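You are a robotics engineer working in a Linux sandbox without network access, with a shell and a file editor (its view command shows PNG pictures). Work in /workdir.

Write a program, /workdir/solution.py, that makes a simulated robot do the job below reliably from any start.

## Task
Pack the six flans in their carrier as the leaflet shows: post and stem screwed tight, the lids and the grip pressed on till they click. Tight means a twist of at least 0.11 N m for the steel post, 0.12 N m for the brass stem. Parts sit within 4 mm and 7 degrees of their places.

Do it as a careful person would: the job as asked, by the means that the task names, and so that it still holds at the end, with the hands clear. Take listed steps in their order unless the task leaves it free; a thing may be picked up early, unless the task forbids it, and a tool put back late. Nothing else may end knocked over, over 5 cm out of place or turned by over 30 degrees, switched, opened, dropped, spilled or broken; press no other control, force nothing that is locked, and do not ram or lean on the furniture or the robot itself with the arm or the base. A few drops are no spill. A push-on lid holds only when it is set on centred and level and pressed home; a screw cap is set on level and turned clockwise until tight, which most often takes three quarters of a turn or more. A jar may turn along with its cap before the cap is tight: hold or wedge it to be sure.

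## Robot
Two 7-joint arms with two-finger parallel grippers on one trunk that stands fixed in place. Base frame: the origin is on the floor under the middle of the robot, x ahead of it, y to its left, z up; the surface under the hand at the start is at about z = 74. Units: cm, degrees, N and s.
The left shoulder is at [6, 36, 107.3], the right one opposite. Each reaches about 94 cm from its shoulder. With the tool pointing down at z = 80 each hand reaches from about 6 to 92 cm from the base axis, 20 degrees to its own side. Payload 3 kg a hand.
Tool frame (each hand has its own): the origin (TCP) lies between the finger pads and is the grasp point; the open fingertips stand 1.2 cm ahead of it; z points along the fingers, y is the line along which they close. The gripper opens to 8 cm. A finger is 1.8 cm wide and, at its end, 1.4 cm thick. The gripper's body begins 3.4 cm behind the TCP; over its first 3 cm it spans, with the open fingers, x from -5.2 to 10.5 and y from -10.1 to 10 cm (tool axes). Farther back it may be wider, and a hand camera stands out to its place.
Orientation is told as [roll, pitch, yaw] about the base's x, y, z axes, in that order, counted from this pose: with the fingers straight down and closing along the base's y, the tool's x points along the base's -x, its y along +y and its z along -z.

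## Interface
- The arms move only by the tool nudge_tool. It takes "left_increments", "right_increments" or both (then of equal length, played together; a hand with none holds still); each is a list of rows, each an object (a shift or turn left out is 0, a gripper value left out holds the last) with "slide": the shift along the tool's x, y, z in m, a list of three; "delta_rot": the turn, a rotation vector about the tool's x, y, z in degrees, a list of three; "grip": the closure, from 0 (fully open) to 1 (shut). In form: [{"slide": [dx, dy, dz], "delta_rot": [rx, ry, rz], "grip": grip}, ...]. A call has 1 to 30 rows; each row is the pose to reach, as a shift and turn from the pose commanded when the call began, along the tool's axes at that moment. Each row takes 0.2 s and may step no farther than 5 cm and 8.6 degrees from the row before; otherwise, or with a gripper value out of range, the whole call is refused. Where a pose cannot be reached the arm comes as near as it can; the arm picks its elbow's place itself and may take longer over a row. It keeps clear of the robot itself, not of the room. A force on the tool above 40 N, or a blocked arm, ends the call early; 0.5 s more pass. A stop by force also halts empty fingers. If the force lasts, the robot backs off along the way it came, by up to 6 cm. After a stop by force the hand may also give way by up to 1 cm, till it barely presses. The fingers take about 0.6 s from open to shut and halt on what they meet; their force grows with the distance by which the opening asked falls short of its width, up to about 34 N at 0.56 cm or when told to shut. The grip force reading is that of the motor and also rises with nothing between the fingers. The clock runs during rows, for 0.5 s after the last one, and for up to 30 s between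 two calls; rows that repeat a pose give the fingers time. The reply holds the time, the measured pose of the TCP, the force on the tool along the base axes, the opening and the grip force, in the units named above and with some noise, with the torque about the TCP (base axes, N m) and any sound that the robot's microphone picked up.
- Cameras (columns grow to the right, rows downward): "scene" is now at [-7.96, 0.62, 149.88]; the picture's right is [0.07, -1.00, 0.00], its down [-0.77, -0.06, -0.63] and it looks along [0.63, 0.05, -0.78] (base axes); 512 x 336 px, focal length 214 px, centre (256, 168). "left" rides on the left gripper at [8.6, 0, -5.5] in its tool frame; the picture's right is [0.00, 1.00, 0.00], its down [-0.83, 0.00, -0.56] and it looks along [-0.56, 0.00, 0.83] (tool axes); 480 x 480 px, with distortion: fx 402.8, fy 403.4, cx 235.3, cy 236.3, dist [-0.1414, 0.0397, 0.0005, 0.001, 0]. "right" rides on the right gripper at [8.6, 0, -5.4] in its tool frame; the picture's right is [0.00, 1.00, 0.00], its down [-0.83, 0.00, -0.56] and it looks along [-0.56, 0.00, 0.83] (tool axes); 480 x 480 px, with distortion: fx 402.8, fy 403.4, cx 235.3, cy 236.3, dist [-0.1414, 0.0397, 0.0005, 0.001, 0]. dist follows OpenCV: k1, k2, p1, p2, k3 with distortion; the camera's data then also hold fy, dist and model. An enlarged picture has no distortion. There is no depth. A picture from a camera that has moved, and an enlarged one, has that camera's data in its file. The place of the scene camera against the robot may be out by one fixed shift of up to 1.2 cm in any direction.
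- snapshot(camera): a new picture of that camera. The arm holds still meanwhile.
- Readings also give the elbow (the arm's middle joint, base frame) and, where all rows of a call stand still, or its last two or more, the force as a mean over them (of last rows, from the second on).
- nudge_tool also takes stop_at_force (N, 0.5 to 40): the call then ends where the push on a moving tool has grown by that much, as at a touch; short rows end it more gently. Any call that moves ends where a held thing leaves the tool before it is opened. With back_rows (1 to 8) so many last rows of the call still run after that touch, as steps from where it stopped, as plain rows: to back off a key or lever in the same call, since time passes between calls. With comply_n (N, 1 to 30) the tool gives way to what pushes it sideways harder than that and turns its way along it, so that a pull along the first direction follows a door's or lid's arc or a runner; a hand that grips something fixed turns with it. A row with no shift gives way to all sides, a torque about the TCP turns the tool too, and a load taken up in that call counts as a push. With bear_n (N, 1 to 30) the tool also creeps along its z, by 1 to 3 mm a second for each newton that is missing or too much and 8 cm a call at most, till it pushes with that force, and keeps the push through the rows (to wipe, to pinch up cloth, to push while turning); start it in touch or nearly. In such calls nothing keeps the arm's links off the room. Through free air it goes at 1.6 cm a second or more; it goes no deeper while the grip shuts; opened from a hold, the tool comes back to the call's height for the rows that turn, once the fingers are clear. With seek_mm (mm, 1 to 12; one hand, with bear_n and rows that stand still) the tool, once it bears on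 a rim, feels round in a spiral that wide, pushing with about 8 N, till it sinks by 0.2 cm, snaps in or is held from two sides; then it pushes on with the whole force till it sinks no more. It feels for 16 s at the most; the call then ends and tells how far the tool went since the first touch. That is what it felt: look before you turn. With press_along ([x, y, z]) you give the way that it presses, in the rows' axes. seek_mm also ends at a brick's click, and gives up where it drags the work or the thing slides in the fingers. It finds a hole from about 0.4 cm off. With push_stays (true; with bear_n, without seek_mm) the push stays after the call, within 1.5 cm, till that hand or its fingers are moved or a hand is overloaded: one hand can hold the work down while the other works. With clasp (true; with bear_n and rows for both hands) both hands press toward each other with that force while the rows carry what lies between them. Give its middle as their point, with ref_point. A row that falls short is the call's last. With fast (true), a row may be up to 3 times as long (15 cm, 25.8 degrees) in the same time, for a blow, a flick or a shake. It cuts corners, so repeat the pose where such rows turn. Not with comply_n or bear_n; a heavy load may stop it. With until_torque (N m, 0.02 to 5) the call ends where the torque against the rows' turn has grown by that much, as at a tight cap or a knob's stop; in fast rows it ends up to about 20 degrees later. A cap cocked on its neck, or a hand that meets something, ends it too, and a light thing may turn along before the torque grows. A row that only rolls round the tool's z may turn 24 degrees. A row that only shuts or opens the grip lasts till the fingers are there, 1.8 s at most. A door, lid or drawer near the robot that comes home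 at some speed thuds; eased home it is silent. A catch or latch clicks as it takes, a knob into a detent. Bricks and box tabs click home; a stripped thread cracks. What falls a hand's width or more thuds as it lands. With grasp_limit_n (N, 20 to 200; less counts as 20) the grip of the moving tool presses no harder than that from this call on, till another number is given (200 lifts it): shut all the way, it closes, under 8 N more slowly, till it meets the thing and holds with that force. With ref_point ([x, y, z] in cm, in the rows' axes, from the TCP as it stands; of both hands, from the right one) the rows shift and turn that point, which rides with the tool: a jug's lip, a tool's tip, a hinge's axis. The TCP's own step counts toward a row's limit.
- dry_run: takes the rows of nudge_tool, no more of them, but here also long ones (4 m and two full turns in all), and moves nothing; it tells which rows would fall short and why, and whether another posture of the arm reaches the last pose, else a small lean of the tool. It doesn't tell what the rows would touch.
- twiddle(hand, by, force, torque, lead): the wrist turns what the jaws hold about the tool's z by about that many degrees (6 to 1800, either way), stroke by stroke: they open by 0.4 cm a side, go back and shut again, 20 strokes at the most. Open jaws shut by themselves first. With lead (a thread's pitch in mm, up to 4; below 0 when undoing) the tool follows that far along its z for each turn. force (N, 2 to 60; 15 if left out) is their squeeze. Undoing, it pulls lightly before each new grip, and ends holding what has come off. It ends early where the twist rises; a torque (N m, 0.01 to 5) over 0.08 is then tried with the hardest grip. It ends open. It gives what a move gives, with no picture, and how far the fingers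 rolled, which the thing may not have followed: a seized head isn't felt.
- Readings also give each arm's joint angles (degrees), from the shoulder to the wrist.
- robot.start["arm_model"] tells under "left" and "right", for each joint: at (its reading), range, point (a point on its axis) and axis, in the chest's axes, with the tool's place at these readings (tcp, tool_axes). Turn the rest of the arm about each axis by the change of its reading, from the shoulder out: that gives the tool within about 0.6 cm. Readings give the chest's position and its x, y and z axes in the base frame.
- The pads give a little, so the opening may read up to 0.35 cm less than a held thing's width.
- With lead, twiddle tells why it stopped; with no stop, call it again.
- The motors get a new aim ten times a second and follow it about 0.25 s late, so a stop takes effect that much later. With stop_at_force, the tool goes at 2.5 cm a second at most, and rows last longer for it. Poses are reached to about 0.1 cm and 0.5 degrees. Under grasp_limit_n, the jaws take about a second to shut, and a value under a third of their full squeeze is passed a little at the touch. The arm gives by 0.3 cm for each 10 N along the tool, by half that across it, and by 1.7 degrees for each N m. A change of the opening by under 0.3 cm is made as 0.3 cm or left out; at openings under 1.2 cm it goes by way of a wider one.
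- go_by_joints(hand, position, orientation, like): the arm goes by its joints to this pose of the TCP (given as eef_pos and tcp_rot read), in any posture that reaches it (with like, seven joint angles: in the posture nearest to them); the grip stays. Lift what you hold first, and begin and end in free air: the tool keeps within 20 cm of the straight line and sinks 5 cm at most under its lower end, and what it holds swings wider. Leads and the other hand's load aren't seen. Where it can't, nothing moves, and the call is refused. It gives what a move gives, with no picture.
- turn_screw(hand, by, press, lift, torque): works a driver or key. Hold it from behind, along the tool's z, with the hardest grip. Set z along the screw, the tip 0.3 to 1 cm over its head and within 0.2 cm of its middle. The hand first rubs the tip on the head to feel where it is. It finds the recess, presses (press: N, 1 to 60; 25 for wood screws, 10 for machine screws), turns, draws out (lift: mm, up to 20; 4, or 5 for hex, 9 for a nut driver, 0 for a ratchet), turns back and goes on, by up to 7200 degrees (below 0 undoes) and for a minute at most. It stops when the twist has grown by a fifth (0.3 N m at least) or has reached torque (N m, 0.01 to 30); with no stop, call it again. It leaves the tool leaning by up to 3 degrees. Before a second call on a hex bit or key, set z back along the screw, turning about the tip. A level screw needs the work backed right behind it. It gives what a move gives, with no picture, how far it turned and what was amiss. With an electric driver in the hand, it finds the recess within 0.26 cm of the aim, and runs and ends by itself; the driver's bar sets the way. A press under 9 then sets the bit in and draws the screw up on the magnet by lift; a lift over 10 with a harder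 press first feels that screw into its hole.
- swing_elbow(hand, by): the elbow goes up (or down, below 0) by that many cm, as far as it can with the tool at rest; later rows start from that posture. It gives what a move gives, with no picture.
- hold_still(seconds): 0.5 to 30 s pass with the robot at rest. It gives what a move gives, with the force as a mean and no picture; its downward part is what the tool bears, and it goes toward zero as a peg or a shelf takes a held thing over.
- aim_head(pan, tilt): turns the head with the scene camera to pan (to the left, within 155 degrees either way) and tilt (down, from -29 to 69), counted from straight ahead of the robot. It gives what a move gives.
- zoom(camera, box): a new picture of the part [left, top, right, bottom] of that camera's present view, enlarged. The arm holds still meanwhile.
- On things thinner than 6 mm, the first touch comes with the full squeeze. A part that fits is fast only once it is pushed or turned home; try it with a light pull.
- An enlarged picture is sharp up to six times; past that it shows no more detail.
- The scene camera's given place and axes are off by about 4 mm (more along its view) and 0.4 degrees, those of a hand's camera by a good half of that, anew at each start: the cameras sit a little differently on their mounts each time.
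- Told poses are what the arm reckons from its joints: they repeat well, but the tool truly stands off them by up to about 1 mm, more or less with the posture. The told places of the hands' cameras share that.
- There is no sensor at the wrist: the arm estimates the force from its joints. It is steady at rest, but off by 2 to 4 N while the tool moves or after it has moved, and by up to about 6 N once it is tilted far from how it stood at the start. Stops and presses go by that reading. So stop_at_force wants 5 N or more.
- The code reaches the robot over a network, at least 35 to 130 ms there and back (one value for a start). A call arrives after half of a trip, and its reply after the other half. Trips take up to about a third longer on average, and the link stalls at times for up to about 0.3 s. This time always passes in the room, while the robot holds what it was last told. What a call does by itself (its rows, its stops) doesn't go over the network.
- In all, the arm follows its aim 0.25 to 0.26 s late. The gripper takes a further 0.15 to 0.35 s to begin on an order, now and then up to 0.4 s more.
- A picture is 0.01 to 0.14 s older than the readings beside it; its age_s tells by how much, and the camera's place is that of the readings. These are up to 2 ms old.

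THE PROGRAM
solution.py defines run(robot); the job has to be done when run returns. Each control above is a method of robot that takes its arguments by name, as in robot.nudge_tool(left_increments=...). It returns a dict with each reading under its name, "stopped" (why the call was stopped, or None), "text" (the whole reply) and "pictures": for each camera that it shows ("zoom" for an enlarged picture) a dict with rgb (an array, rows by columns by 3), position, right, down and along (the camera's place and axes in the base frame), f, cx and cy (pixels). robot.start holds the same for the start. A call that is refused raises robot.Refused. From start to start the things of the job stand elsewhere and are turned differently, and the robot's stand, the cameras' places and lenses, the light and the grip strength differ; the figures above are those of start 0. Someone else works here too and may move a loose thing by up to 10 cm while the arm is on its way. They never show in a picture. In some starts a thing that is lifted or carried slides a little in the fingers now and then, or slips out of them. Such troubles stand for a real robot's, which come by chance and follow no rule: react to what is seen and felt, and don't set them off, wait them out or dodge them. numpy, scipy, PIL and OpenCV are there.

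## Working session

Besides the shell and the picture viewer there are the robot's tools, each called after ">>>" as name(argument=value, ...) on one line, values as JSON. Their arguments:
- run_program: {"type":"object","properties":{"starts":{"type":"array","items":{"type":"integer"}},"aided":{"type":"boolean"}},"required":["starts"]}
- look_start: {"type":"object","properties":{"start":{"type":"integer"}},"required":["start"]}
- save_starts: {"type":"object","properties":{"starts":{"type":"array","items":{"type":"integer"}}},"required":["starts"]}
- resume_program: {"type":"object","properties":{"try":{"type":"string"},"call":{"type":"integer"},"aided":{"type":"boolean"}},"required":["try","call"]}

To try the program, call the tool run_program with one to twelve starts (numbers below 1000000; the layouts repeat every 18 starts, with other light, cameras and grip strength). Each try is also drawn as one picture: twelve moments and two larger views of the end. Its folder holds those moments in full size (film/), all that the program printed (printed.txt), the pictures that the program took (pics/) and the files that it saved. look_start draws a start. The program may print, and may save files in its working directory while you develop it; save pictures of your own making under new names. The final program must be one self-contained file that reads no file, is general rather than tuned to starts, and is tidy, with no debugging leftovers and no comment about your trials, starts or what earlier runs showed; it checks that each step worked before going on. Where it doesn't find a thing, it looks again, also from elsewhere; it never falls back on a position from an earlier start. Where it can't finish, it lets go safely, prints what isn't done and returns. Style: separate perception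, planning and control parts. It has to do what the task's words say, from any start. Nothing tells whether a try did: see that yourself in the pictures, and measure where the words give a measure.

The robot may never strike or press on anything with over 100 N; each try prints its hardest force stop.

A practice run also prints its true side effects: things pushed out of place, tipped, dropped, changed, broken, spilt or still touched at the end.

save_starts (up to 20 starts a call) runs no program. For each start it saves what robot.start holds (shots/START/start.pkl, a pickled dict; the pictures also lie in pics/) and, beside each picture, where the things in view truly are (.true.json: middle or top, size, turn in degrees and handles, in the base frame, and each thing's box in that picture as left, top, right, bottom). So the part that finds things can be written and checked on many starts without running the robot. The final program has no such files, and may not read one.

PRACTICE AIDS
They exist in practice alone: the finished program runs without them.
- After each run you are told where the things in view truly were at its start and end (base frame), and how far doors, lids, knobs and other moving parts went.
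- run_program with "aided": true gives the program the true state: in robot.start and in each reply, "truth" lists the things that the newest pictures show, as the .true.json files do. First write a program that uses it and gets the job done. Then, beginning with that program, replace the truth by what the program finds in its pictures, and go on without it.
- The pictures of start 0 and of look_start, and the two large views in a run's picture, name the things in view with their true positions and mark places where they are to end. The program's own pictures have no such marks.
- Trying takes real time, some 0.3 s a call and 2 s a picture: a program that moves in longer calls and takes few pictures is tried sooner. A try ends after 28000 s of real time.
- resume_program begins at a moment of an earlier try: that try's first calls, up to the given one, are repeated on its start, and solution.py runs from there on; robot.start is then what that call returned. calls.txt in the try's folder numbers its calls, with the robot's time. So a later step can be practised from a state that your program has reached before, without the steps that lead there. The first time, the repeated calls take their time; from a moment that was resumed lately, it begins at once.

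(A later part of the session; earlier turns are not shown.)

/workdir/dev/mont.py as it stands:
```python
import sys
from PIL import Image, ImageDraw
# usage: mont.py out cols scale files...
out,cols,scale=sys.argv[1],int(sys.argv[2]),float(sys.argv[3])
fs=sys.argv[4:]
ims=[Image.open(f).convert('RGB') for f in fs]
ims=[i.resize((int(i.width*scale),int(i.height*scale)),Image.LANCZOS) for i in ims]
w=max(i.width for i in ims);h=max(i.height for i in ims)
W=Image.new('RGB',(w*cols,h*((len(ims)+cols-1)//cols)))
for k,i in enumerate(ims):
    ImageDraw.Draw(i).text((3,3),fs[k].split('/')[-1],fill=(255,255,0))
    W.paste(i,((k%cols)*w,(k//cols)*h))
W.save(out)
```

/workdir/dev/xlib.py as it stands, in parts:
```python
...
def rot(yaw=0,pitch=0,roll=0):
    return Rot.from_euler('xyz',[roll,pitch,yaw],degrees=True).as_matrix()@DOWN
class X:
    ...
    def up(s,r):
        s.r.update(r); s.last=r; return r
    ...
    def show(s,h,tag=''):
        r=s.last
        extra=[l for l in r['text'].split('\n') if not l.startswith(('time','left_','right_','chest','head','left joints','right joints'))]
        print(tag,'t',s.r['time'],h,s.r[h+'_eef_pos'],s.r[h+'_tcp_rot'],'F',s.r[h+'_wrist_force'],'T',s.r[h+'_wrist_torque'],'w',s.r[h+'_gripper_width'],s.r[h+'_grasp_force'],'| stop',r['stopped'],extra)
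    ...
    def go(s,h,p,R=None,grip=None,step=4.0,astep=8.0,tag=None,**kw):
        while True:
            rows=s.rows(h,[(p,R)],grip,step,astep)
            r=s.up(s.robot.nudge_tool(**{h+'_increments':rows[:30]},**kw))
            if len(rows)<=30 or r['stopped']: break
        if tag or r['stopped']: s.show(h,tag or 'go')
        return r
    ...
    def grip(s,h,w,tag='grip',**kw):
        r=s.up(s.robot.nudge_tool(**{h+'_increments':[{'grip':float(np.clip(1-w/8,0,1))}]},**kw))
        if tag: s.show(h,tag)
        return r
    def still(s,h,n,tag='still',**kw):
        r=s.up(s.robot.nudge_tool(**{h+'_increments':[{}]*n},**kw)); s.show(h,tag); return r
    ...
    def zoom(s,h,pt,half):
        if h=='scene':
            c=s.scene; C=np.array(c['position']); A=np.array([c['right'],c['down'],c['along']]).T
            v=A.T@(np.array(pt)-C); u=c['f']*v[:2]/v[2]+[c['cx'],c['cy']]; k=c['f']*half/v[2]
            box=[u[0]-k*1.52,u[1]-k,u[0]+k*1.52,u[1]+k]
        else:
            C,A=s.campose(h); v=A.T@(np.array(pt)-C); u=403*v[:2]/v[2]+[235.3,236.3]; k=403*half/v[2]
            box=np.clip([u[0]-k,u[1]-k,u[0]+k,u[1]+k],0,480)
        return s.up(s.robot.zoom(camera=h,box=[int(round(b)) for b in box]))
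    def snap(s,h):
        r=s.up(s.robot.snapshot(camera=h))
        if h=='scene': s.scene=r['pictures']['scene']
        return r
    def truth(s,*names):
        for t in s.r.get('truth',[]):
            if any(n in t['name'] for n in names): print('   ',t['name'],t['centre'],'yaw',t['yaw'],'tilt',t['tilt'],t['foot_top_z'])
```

>>> run_program(starts=[0])

```text
start 0: the program ran to its end; ended at 35 s after 36 calls; force stops 0; side effects: none; picture: runs/004_start0/film.png
truly, at the start (base frame, cm): flan carrier base middle [52.5, 4.3, 75.4], turned 171.0 degrees; upper flan tier middle [68.9, 29.9, 75.2], turned -79.0 degrees; filled flan mould middle [53.5, -10.5, 76.3], turned -90.0 degrees; filled flan mould middle [43.9, -39.1, 76.3], turned -36.0 degrees; filled flan mould middle [63.7, -38.5, 76.3], turned 34.0 degrees; filled flan mould middle [34.7, -3.6, 76.3], turned -173.0 degrees; filled flan mould middle [75.3, -31.6, 76.3], turned 128.0 degrees; filled flan mould middle [62.8, -17.8, 76.3], turned -30.0 degrees; steel post middle [73.6, -5.9, 79.6], turned -82.0 degrees; brass stem middle [74.5, -12.3, 78.1], turned -82.0 degrees; wooden grip middle [66.4, 3.4, 75.6], turned 94.0 degrees; white flan lid middle [53.1, 30.0, 75.1], turned -88.0 degrees; white flan lid middle [40.6, 40.2, 75.1], turned -11.0 degrees; white flan lid middle [52.9, 42.6, 75.1], turned -98.0 degrees; white flan lid middle [36.2, 14.3, 75.1], turned 139.0 degrees; white flan lid middle [66.2, 50.0, 75.1], turned -43.0 degrees
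truly, at the end (base frame, cm): flan carrier base middle [52.5, 4.3, 75.4], turned 171.0 degrees; upper flan tier middle [68.9, 29.9, 75.2], turned -79.0 degrees; filled flan mould middle [53.5, -10.5, 76.3], turned -90.0 degrees; filled flan mould middle [43.9, -39.1, 76.3], turned -36.0 degrees; filled flan mould middle [63.7, -38.5, 76.3], turned 34.0 degrees; filled flan mould middle [34.7, -3.6, 76.3], turned -173.0 degrees; filled flan mould middle [75.3, -31.6, 76.3], turned 128.0 degrees; filled flan mould middle [62.8, -17.8, 76.3], turned -30.0 degrees; steel post middle [73.6, -5.9, 79.6], turned -82.0 degrees; brass stem middle [74.5, -12.3, 78.1], turned -82.0 degrees; white flan lid middle [53.1, 30.0, 75.1], turned -88.0 degrees; white flan lid middle [37.7, -12.7, 75.1], turned -88.0 degrees; post holder middle [74.1, -9.1, 75.0], turned -82.0 degrees; leaflet middle [91.3, 3.9, 87.3], turned -91.0 degrees
a t 3.7 right [65.99, -9.07, 91.99] [0.0, -49.9, 0.0] F [-0.1, 0.3, 3.4] T [0.28, 0.26, -0.01] w 8.02 0.2 | stop None []
a t 5.6 right [66.04, -8.91, 86.49] [0.1, -49.9, 0.0] F [1.4, -0.9, 3.4] T [0.21, 0.4, 0.06] w 8.02 0.2 | stop None []
a t 8.3 right [65.97, -9.01, 95.02] [0.0, -0.4, 0.0] F [-0.5, -0.1, 0.8] T [0.11, 0.03, -0.1] w 8.02 0.1 | stop None []
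a t 9.7 right [73.53, -5.87, 91.94] [-0.1, 0.2, 0.0] F [-0.6, 0.6, 0.2] T [0.08, -0.14, -0.02] w 8.02 0.0 | stop None []
a t 11.9 right [52.52, 4.24, 92.01] [-0.1, -0.1, 0.0] F [-0.3, 0.1, 0.5] T [0.02, 0.04, 0.03] w 8.02 0.1 | stop None []
a t 13.3 right [52.51, 4.46, 82.12] [0.0, 0.0, 0.0] F [0.4, -0.2, 1.8] T [-0.03, 0.09, -0.02] w 8.02 0.1 | stop None []
a t 14.6 right [52.48, 4.21, 89.84] [-0.1, 0.1, 0.0] F [0.1, 1.1, 1.1] T [-0.14, 0.04, 0.07] w 8.02 0.0 | stop None []
a t 16.6 right [55.06, -19.96, 95.04] [0.3, -0.1, 0.2] F [0.5, 1.2, 0.2] T [-0.13, 0.11, -0.02] w 8.02 0.1 | stop None []
a t 18.0 left [68.9, 29.95, 92.0] [0.0, 0.2, 0.0] F [0.3, 0.7, -0.3] T [-0.05, 0.2, -0.18] w 8.02 0.0 | stop None []
a t 19.4 left [68.99, 29.85, 82.1] [0.0, 0.0, 0.0] F [-2.0, 0.7, 0.4] T [-0.16, 0.03, -0.08] w 8.02 0.0 | stop None []
a t 20.7 left [75.76, 29.92, 85.95] [0.1, 0.2, 0.0] F [0.4, 0.0, 0.1] T [0.09, 0.17, -0.25] w 8.02 0.1 | stop None []
a t 24.9 left [45.13, 29.95, 89.84] [-0.6, -50.7, 0.6] F [-0.7, 0.8, -2.2] T [-0.07, 0.28, -0.35] w 8.02 0.0 | stop None []
a t 26.2 left [44.87, 29.93, 81.95] [0.2, -49.7, -0.5] F [-1.4, 1.0, -0.7] T [-0.04, 0.23, -0.35] w 8.02 0.1 | stop None []
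a t 28.1 left [44.93, 29.82, 94.94] [0.2, -49.6, -0.1] F [0.6, 2.2, -0.5] T [-0.41, 0.47, -0.74] w 8.02 0.1 | stop None []
a t 31.2 left [52.06, 9.97, 103.14] [0.6, -54.8, -90.4] F [-1.5, 0.0, -3.1] T [-0.17, 0.38, -0.22] w 8.02 0.0 | stop None []
a t 34.4 right [55.07, -20.05, 95.0] [-0.3, 0.3, -90.3] F [0.7, 0.3, 0.5] T [0.06, 0.08, -0.02] w 8.02 0.0 | stop None []
```

```bash
cd /workdir; P=runs/004_start0/pics; ls $P/*.png; F=($(ls $P/*.png | grep -v 000_)); python3 dev/mont.py /tmp/a.png 3 1.25 ${F[@]:0:6};python3 dev/mont.py /tmp/b.png 4 1 ${F[@]:6:8}; python3 dev/mont.py /tmp/c.png 3 1.25 ${F[@]:14:6}
```

```text
runs/004_start0/pics/000_left.png
runs/004_start0/pics/000_right.png
runs/004_start0/pics/000_scene.png
runs/004_start0/pics/004_right.png
runs/004_start0/pics/005_zoom.png
runs/004_start0/pics/006_zoom.png
runs/004_start0/pics/007_zoom.png
runs/004_start0/pics/010_right.png
runs/004_start0/pics/011_zoom.png
runs/004_start0/pics/014_right.png
runs/004_start0/pics/016_right.png
runs/004_start0/pics/017_zoom.png
runs/004_start0/pics/022_left.png
runs/004_start0/pics/024_left.png
runs/004_start0/pics/025_zoom.png
runs/004_start0/pics/027_left.png
runs/004_start0/pics/028_zoom.png
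runs/004_start0/pics/032_left.png
runs/004_start0/pics/033_zoom.png
runs/004_start0/pics/034_zoom.png
runs/004_start0/pics/038_left.png
runs/004_start0/pics/040_left.png
runs/004_start0/pics/041_scene.png
```

View /tmp/a.png

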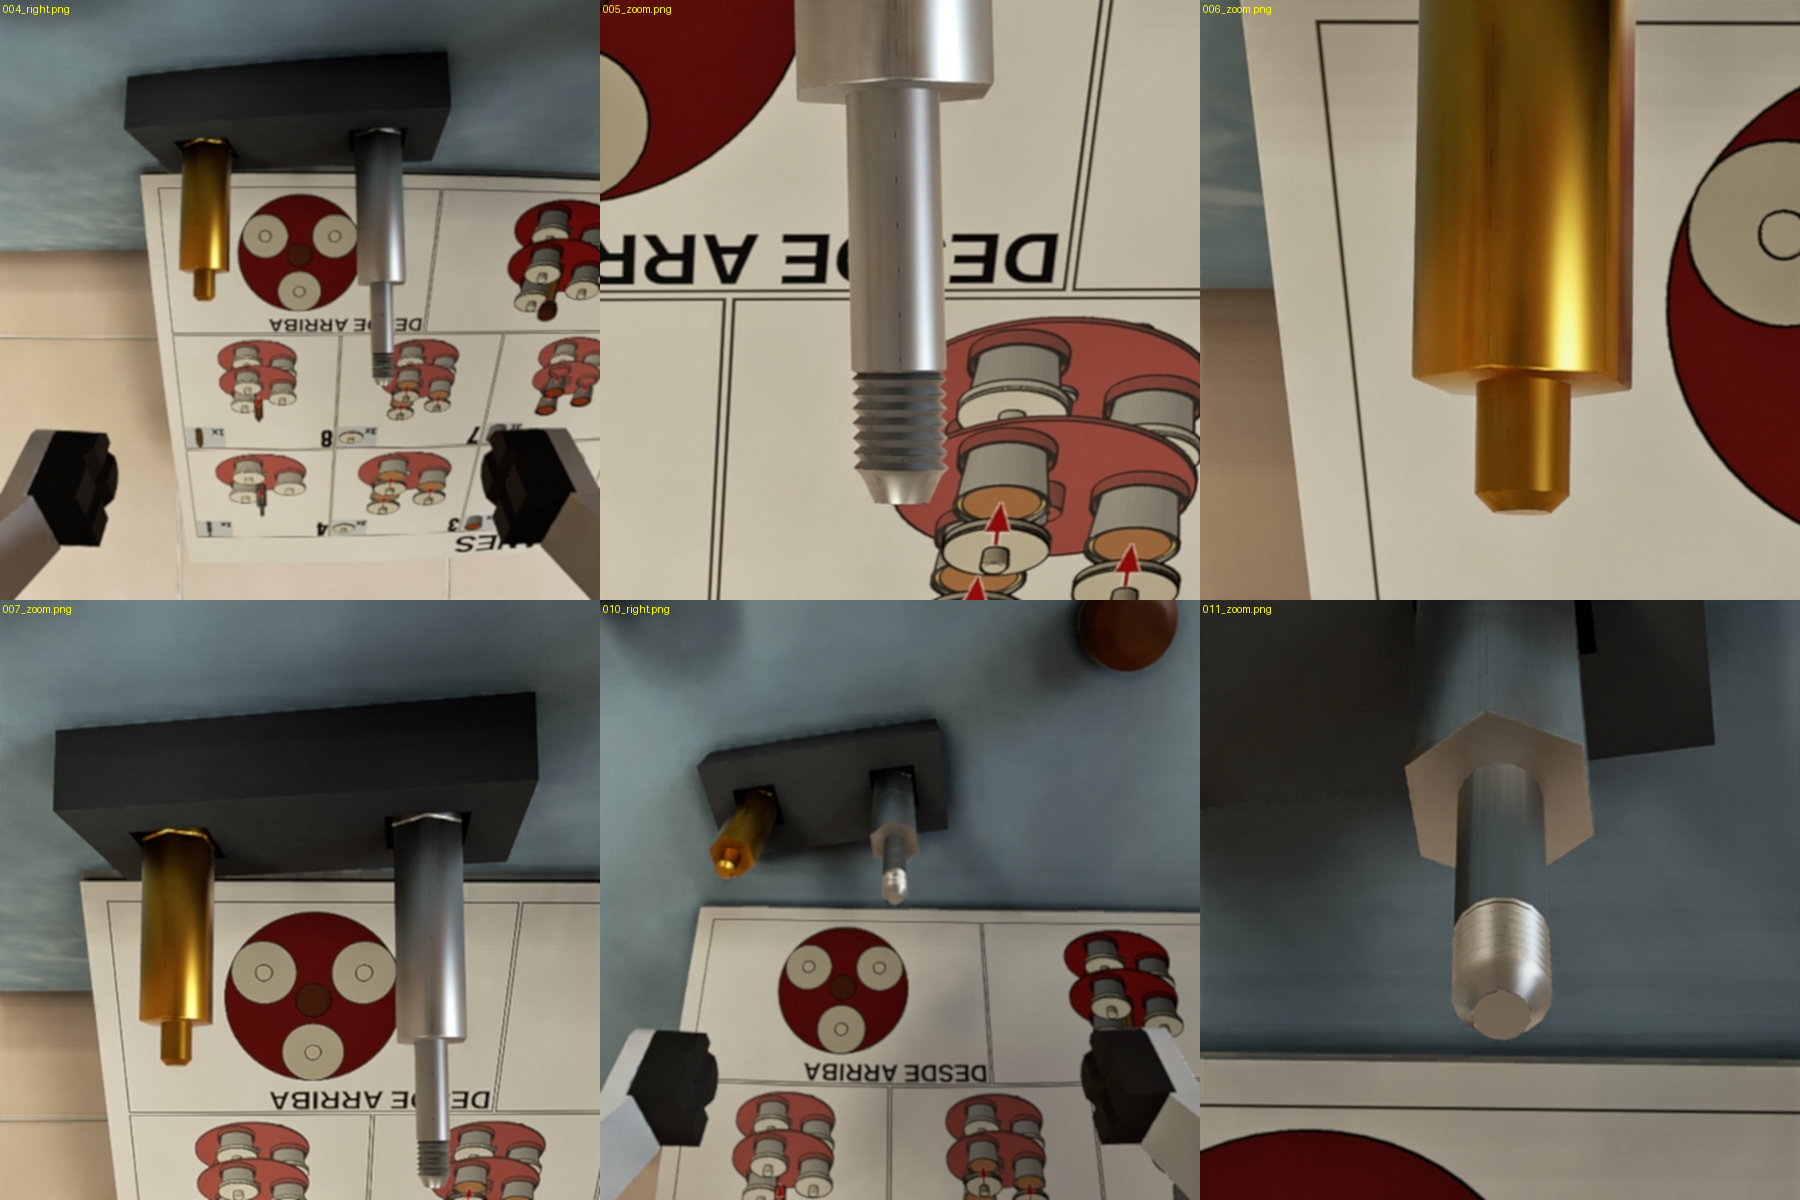

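View /tmp/b.png

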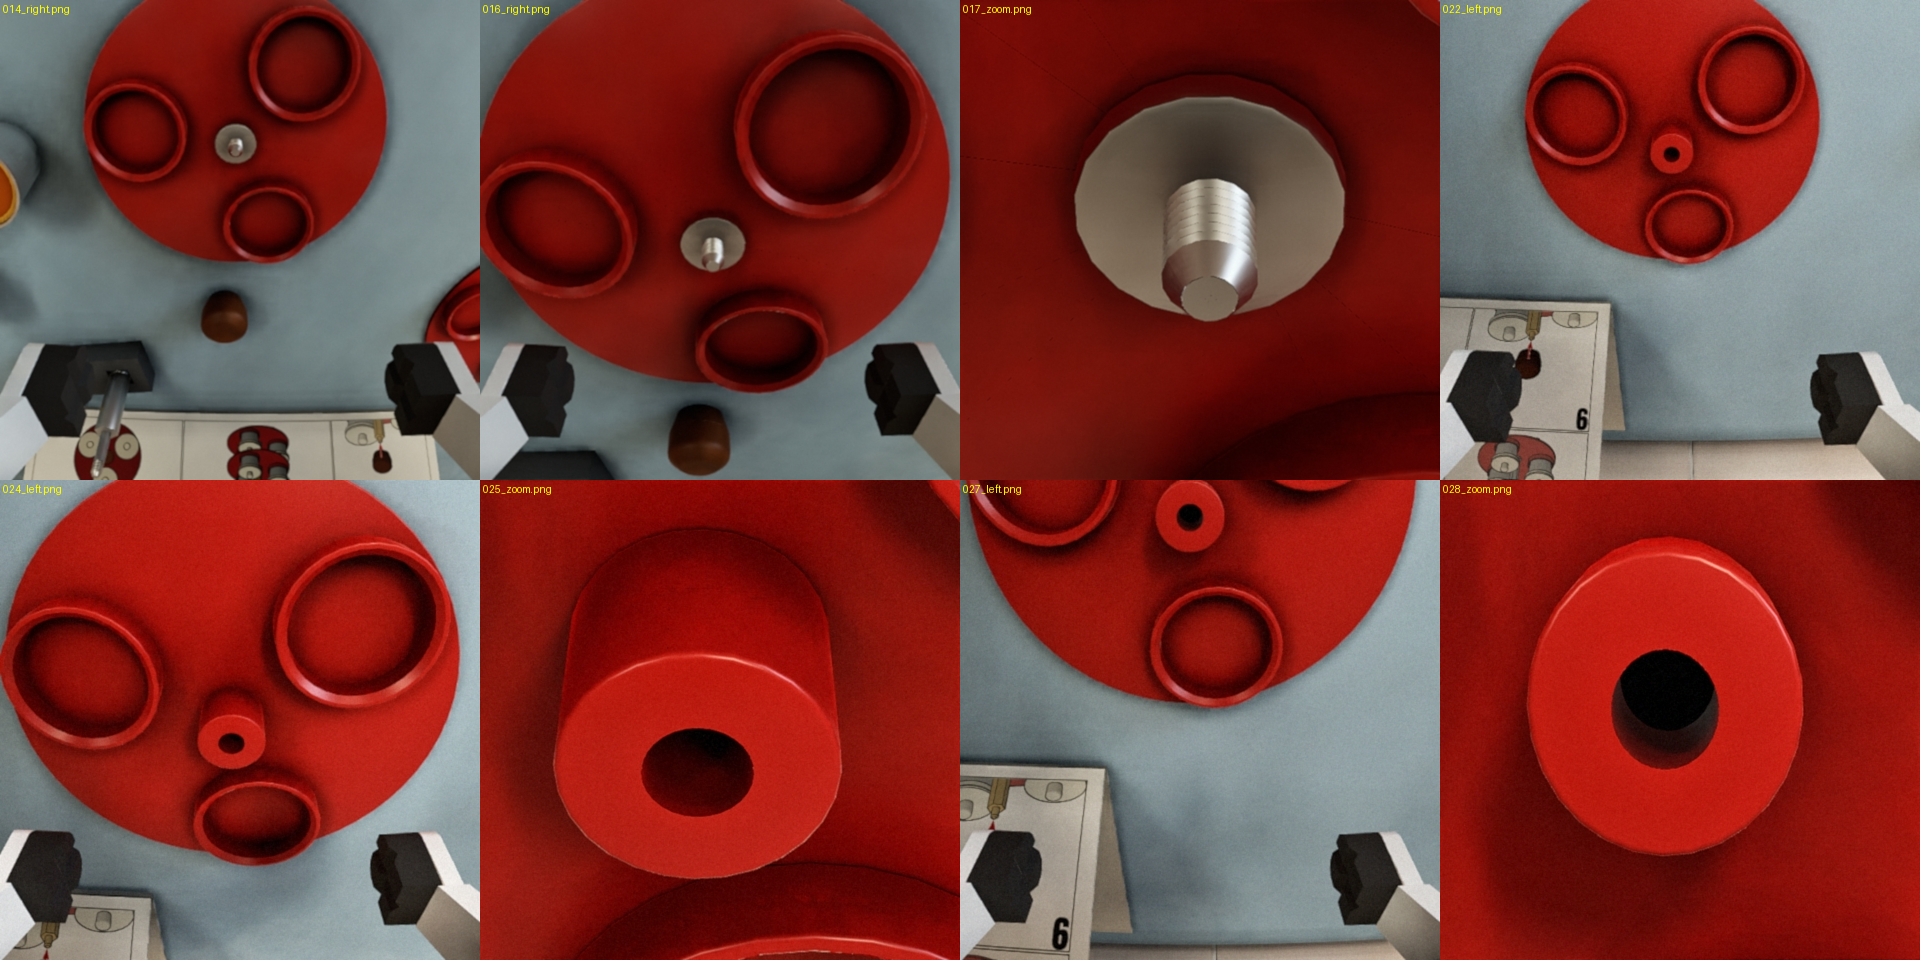

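View /tmp/c.png

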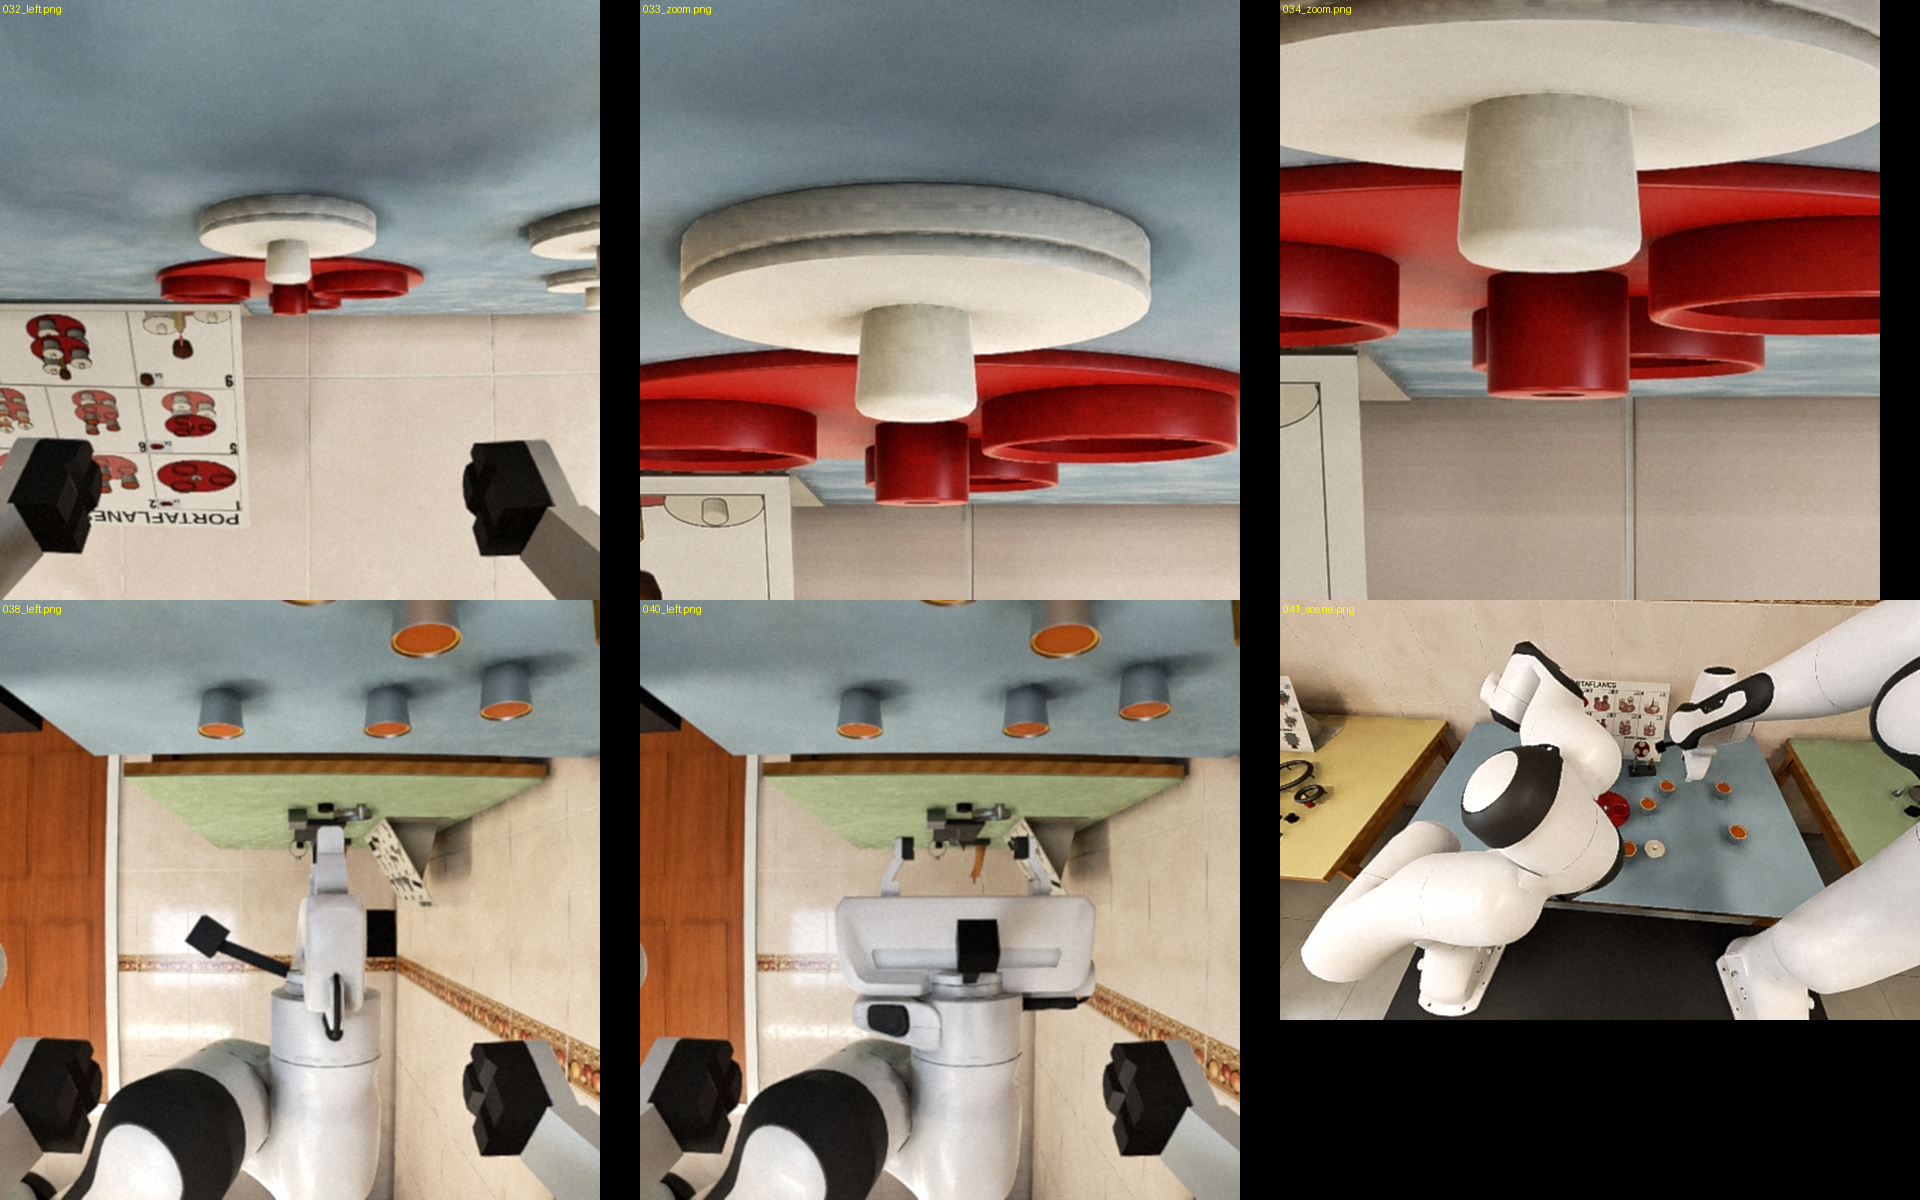

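```bash
cd /workdir; cat > dev/vis.py <<'E'
import numpy as np, cv2, json
from PIL import Image
def load(path):
    d=json.load(open(path.replace('.png','.json'))); d['rgb']=np.array(Image.open(path).convert('RGB')); return d
def proj(d,P):
    A=np.array([d['right'],d['down'],d['along']]); v=(np.asarray(P,float)-d['position'])@A.T
    x=v[...,0]/v[...,2]; y=v[...,1]/v[...,2]
    if 'dist' in d:
        k1,k2,p1,p2,k3=d['dist']; r=x*x+y*y; g=1+r*(k1+r*(k2+r*k3))
        x,y=x*g+2*p1*x*y+p2*(r+2*x*x), y*g+p1*(r+2*y*y)+2*p2*x*y
    return np.stack([d['f']*x+d['cx'],d.get('fy',d['f'])*y+d['cy']],-1)
def rect(d,o,ex,ey,half,n=800,grid=1.0):
    t=(np.arange(n)-n/2)/n*2*half
    P=np.array(o)+t[None,:,None]*np.array(ex)-t[:,None,None]*np.array(ey)
    u=proj(d,P).astype(np.float32)-0.5
    im=cv2.remap(d['rgb'],u[...,0],u[...,1],cv2.INTER_CUBIC)
    if grid:
      for g in np.arange(-int(half/grid),int(half/grid)+1)*grid:
        k=int(round(n/2+g/half*n/2))
        if 0<=k<n:
            im[k,::4]=(0,255,0); im[::4,k]=(0,255,0)
            cv2.putText(im,'%g'%round(g,2),(k+2,12),0,0.4,(255,255,0)); cv2.putText(im,'%g'%round(-g+(o[2] if ey[2]==1 else 0),2),(2,k-2),0,0.4,(255,255,0))
    return im
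def side(d,o,half,n=800,grid=0.5):
    v=np.array(o)-d['position']; v[2]=0; v/=np.linalg.norm(v)
    return rect(d,o,[v[1],-v[0],0],[0,0,1],half,n,grid)
def top(d,o,half,n=800,grid=1.0): return rect(d,o,[1,0,0],[0,1,0],half,n,grid)
def save(ims,out='/tmp/a.png',cols=2):
    h=max(i.shape[0] for i in ims); w=max(i.shape[1] for i in ims)
    W=np.zeros((h*((len(ims)+cols-1)//cols),w*cols,3),np.uint8)
    for k,i in enumerate(ims):
        if i.ndim==2: i=np.dstack([i]*3)
        W[k//cols*h:k//cols*h+i.shape[0],k%cols*w:k%cols*w+i.shape[1]]=i
    Image.fromarray(W).save(out)
E
cd dev; python3 - <<'E'
from vis import *
P='../runs/004_start0/pics/'
save([top(load(P+'014_right.png'),[52.5,4.3,76.0],10),top(load(P+'022_left.png'),[68.9,29.9,75.4],10),side(load(P+'033_zoom.png'),[53.1,30,75],4),side(load(P+'033_zoom.png'),[68.9,29.9,75],5)],'/tmp/a.png')
save([side(load(P+'007_zoom.png'),[73.6,-5.9,80],6),side(load(P+'007_zoom.png'),[74.5,-12.3,79],5),side(load(P+'017_zoom.png'),[52.5,4.3,76],2,grid=.25),rect(load(P+'038_left.png'),[55.06,-19.96,95.04+6],[1,0,0],[0,0,1],13)],'/tmp/b.png')
E
```

```text
(no output)
```

View /tmp/a.png

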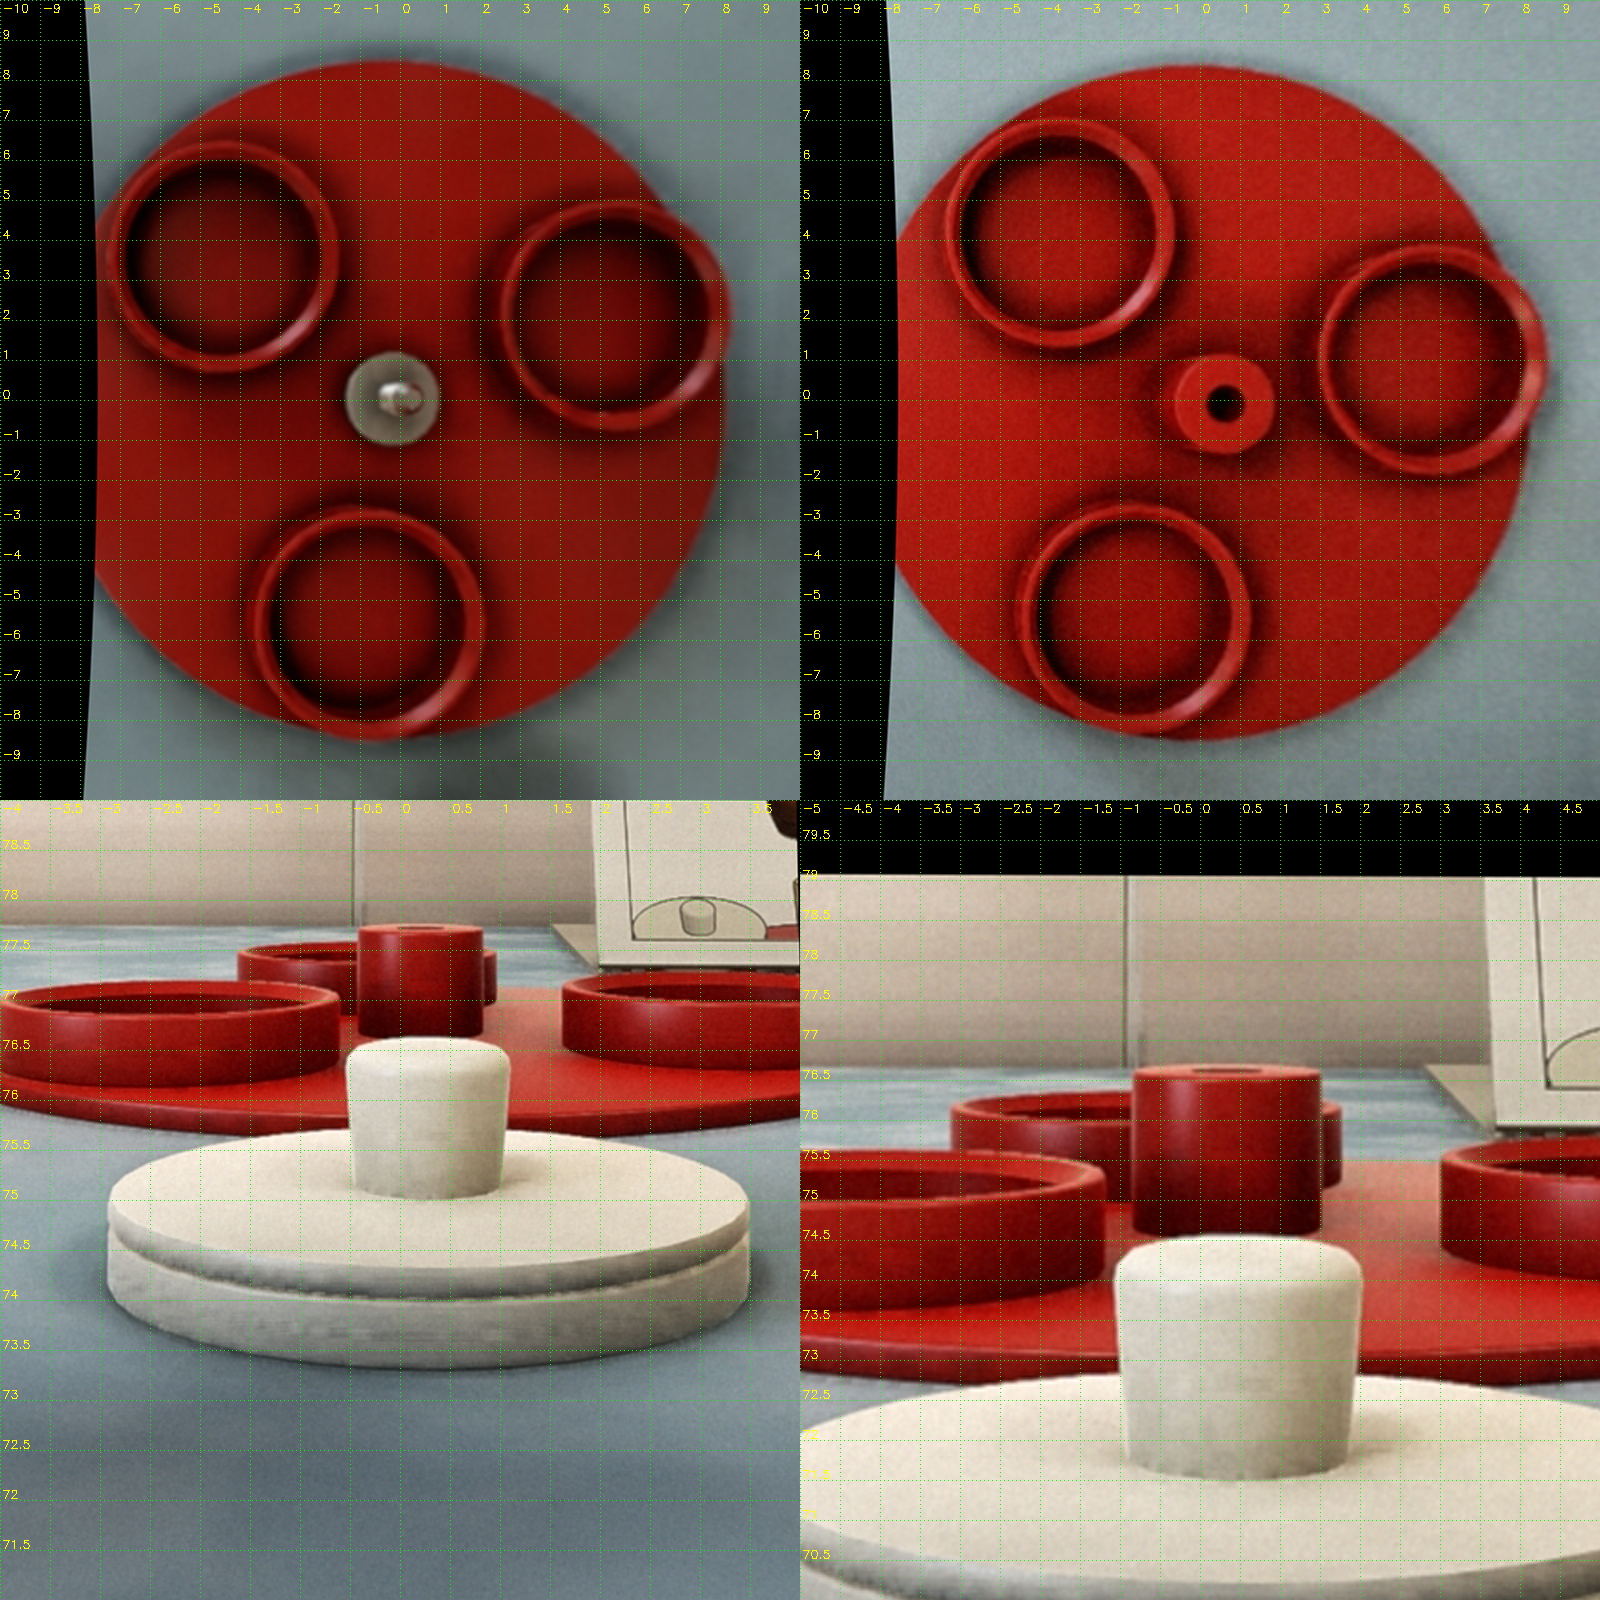

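View /tmp/b.png

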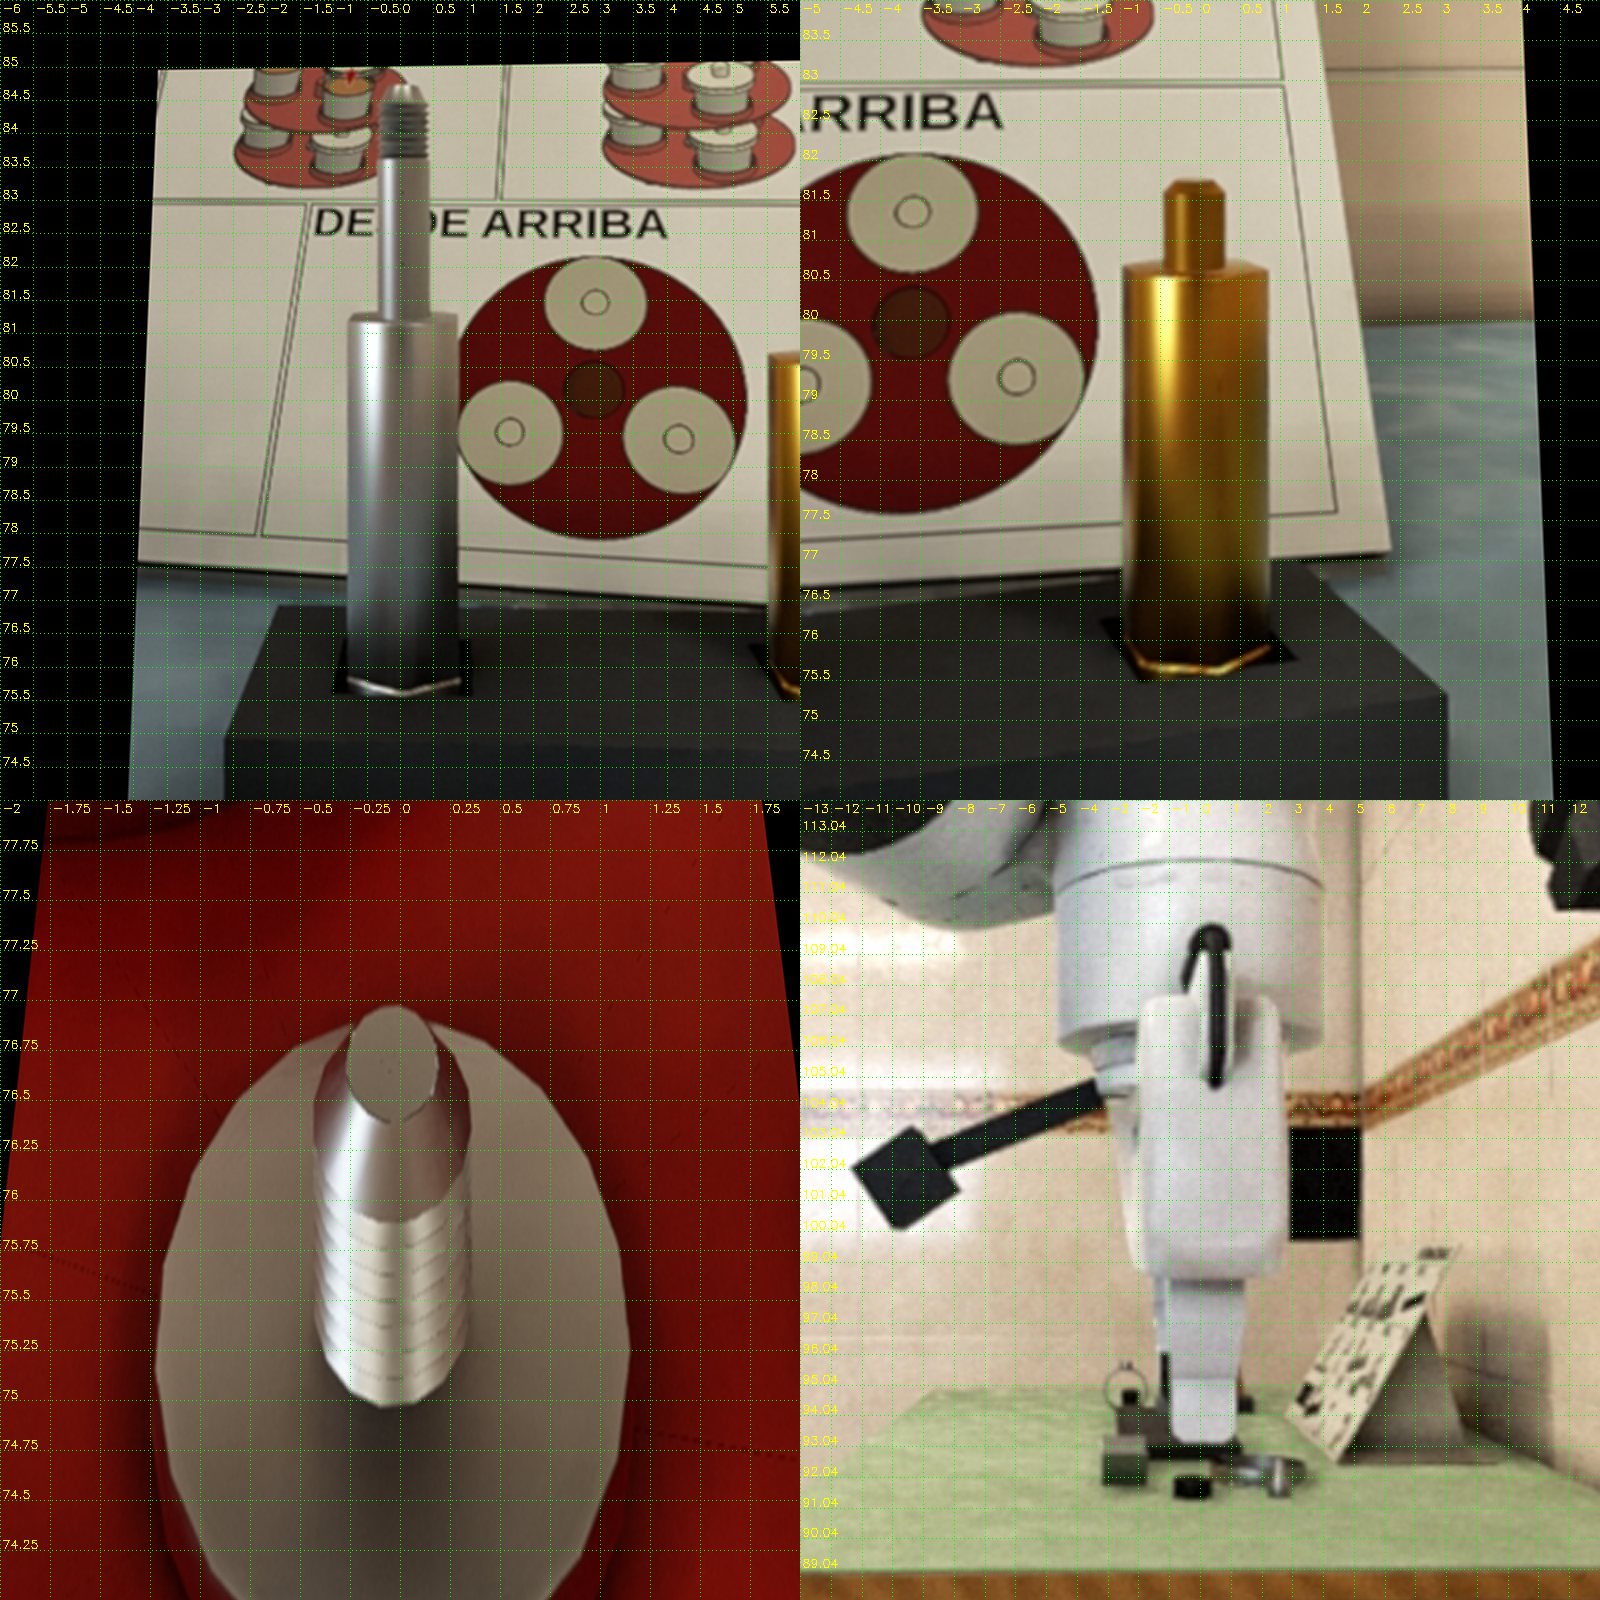

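```bash
cd /workdir; cat > dev/e2.py <<'E'
B=np.array([52.5,4.3])
def ring(k):
    a=np.radians(261+120*k); return B+5.7*np.array([np.cos(a),np.sin(a)])
def P(xy,z): return np.array([xy[0],xy[1],z])
def run(robot):
    x=X(robot); x.scene=robot.start['pictures']['scene']
    x.go('left',[50,40,100],rot())
    h='right'
    for k,m in enumerate([(53.5,-10.5),(62.8,-17.8),(34.7,-3.6)]):
        x.go(h,P(m,88),rot(),grip=0)
        x.go(h,P(m,84),rot(),tag='above')
        if k==0: x.snap(h); x.zoom(h,P(m,78),4)
        x.go(h,P(m,77.6),rot(),step=1.5)
        x.go(h,P(m,77.6),rot(),tag='at')
        x.grip(h,0,grasp_limit_n=20)
        x.go(h,P(m,85),rot(),step=1.5,tag='lift')
        x.go(h,P(ring(k),85),rot(),step=2.5)
        x.go(h,P(ring(k),81),rot(),step=2)
        x.go(h,P(ring(k),80.5),rot(),tag='over')
        x.snap(h); x.truth('mould','base')
        x.go(h,P(ring(k),77.9),rot(),step=0.3,stop_at_force=5,tag='down')
        x.grip(h,7)
        x.go(h,P(ring(k),88),rot(),step=2,tag='up')
        x.snap(h); x.truth('mould','base')
    x.go(h,[50,-35,100],rot())
    h='left'
    for k,m in enumerate([(53.1,30),(36.2,14.3),(52.9,42.6)]):
        x.go(h,P(m,88),rot(),grip=0.5)
        x.go(h,P(m,82),rot(),tag='above')
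        if k==0: x.snap(h)
        x.go(h,P(m,76.3),rot(),step=1.5)
        x.go(h,P(m,76.3),rot(),tag='at')
        x.grip(h,0,grasp_limit_n=200)
        x.go(h,P(m,85),rot(),step=1.5,tag='lift')
        x.go(h,P(ring(k),85),rot(),step=3)
        x.go(h,P(ring(k),83),rot(),step=2)
        x.go(h,P(ring(k),82.5),rot(),tag='over')
        x.snap(h); x.truth('mould','lid')
        x.go(h,P(ring(k),80.5),rot(),step=0.2,stop_at_force=5,tag='down')
        x.truth('lid')
        if k==0:
            for i in range(9):
                x.up(robot.nudge_tool(left_increments=[{'slide':[0,0,0.001]}]*3)); x.show(h,'push'); x.truth('lid')
                if x.r['left_wrist_force'][2]>30: break
        elif k==1:
            x.still(h,15,bear_n=28); x.truth('lid')
        else:
            x.still(h,15,bear_n=28,seek_mm=3); x.truth('lid')
        x.grip(h,4)
        x.go(h,P(ring(k),88),rot(),step=2,tag='up')
        x.snap(h); x.truth('mould','base','lid')
    x.go(h,[50,40,100],rot())
    x.zoom('scene',P(B,78),10)
    h='right'; m=(73.6,-5.9); R=rot(8+30)
    x.go(h,P(m,92),R,grip=0.55,tag='above')
    x.snap(h); x.truth('post')
    x.go(h,P(m,81.5),R,step=1.5,stop_at_force=8)
    x.go(h,P(m,81.5),R,tag='at')
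    x.grip(h,0,grasp_limit_n=200)
    x.go(h,P(m,91),R,step=1.5,tag='lift')
    x.snap(h); x.truth('post')
    x.go(h,P(B,91),R)
    x.go(h,P(B,85),R,step=2)
    x.go(h,P(B,84.3),R,tag='over')
    x.snap(h); x.truth('post','base')
    x.go(h,P(B,82),R,step=0.2,stop_at_force=5,tag='down')
    x.truth('post','base')
    x.up(robot.twiddle(hand=h,by=1800,force=20,torque=0.16,lead=1.25)); x.show(h,'tw')
    x.snap(h); x.truth('post','base')
E
cat dev/xlib.py dev/e2.py > solution.py
```

```text
(no output)
```

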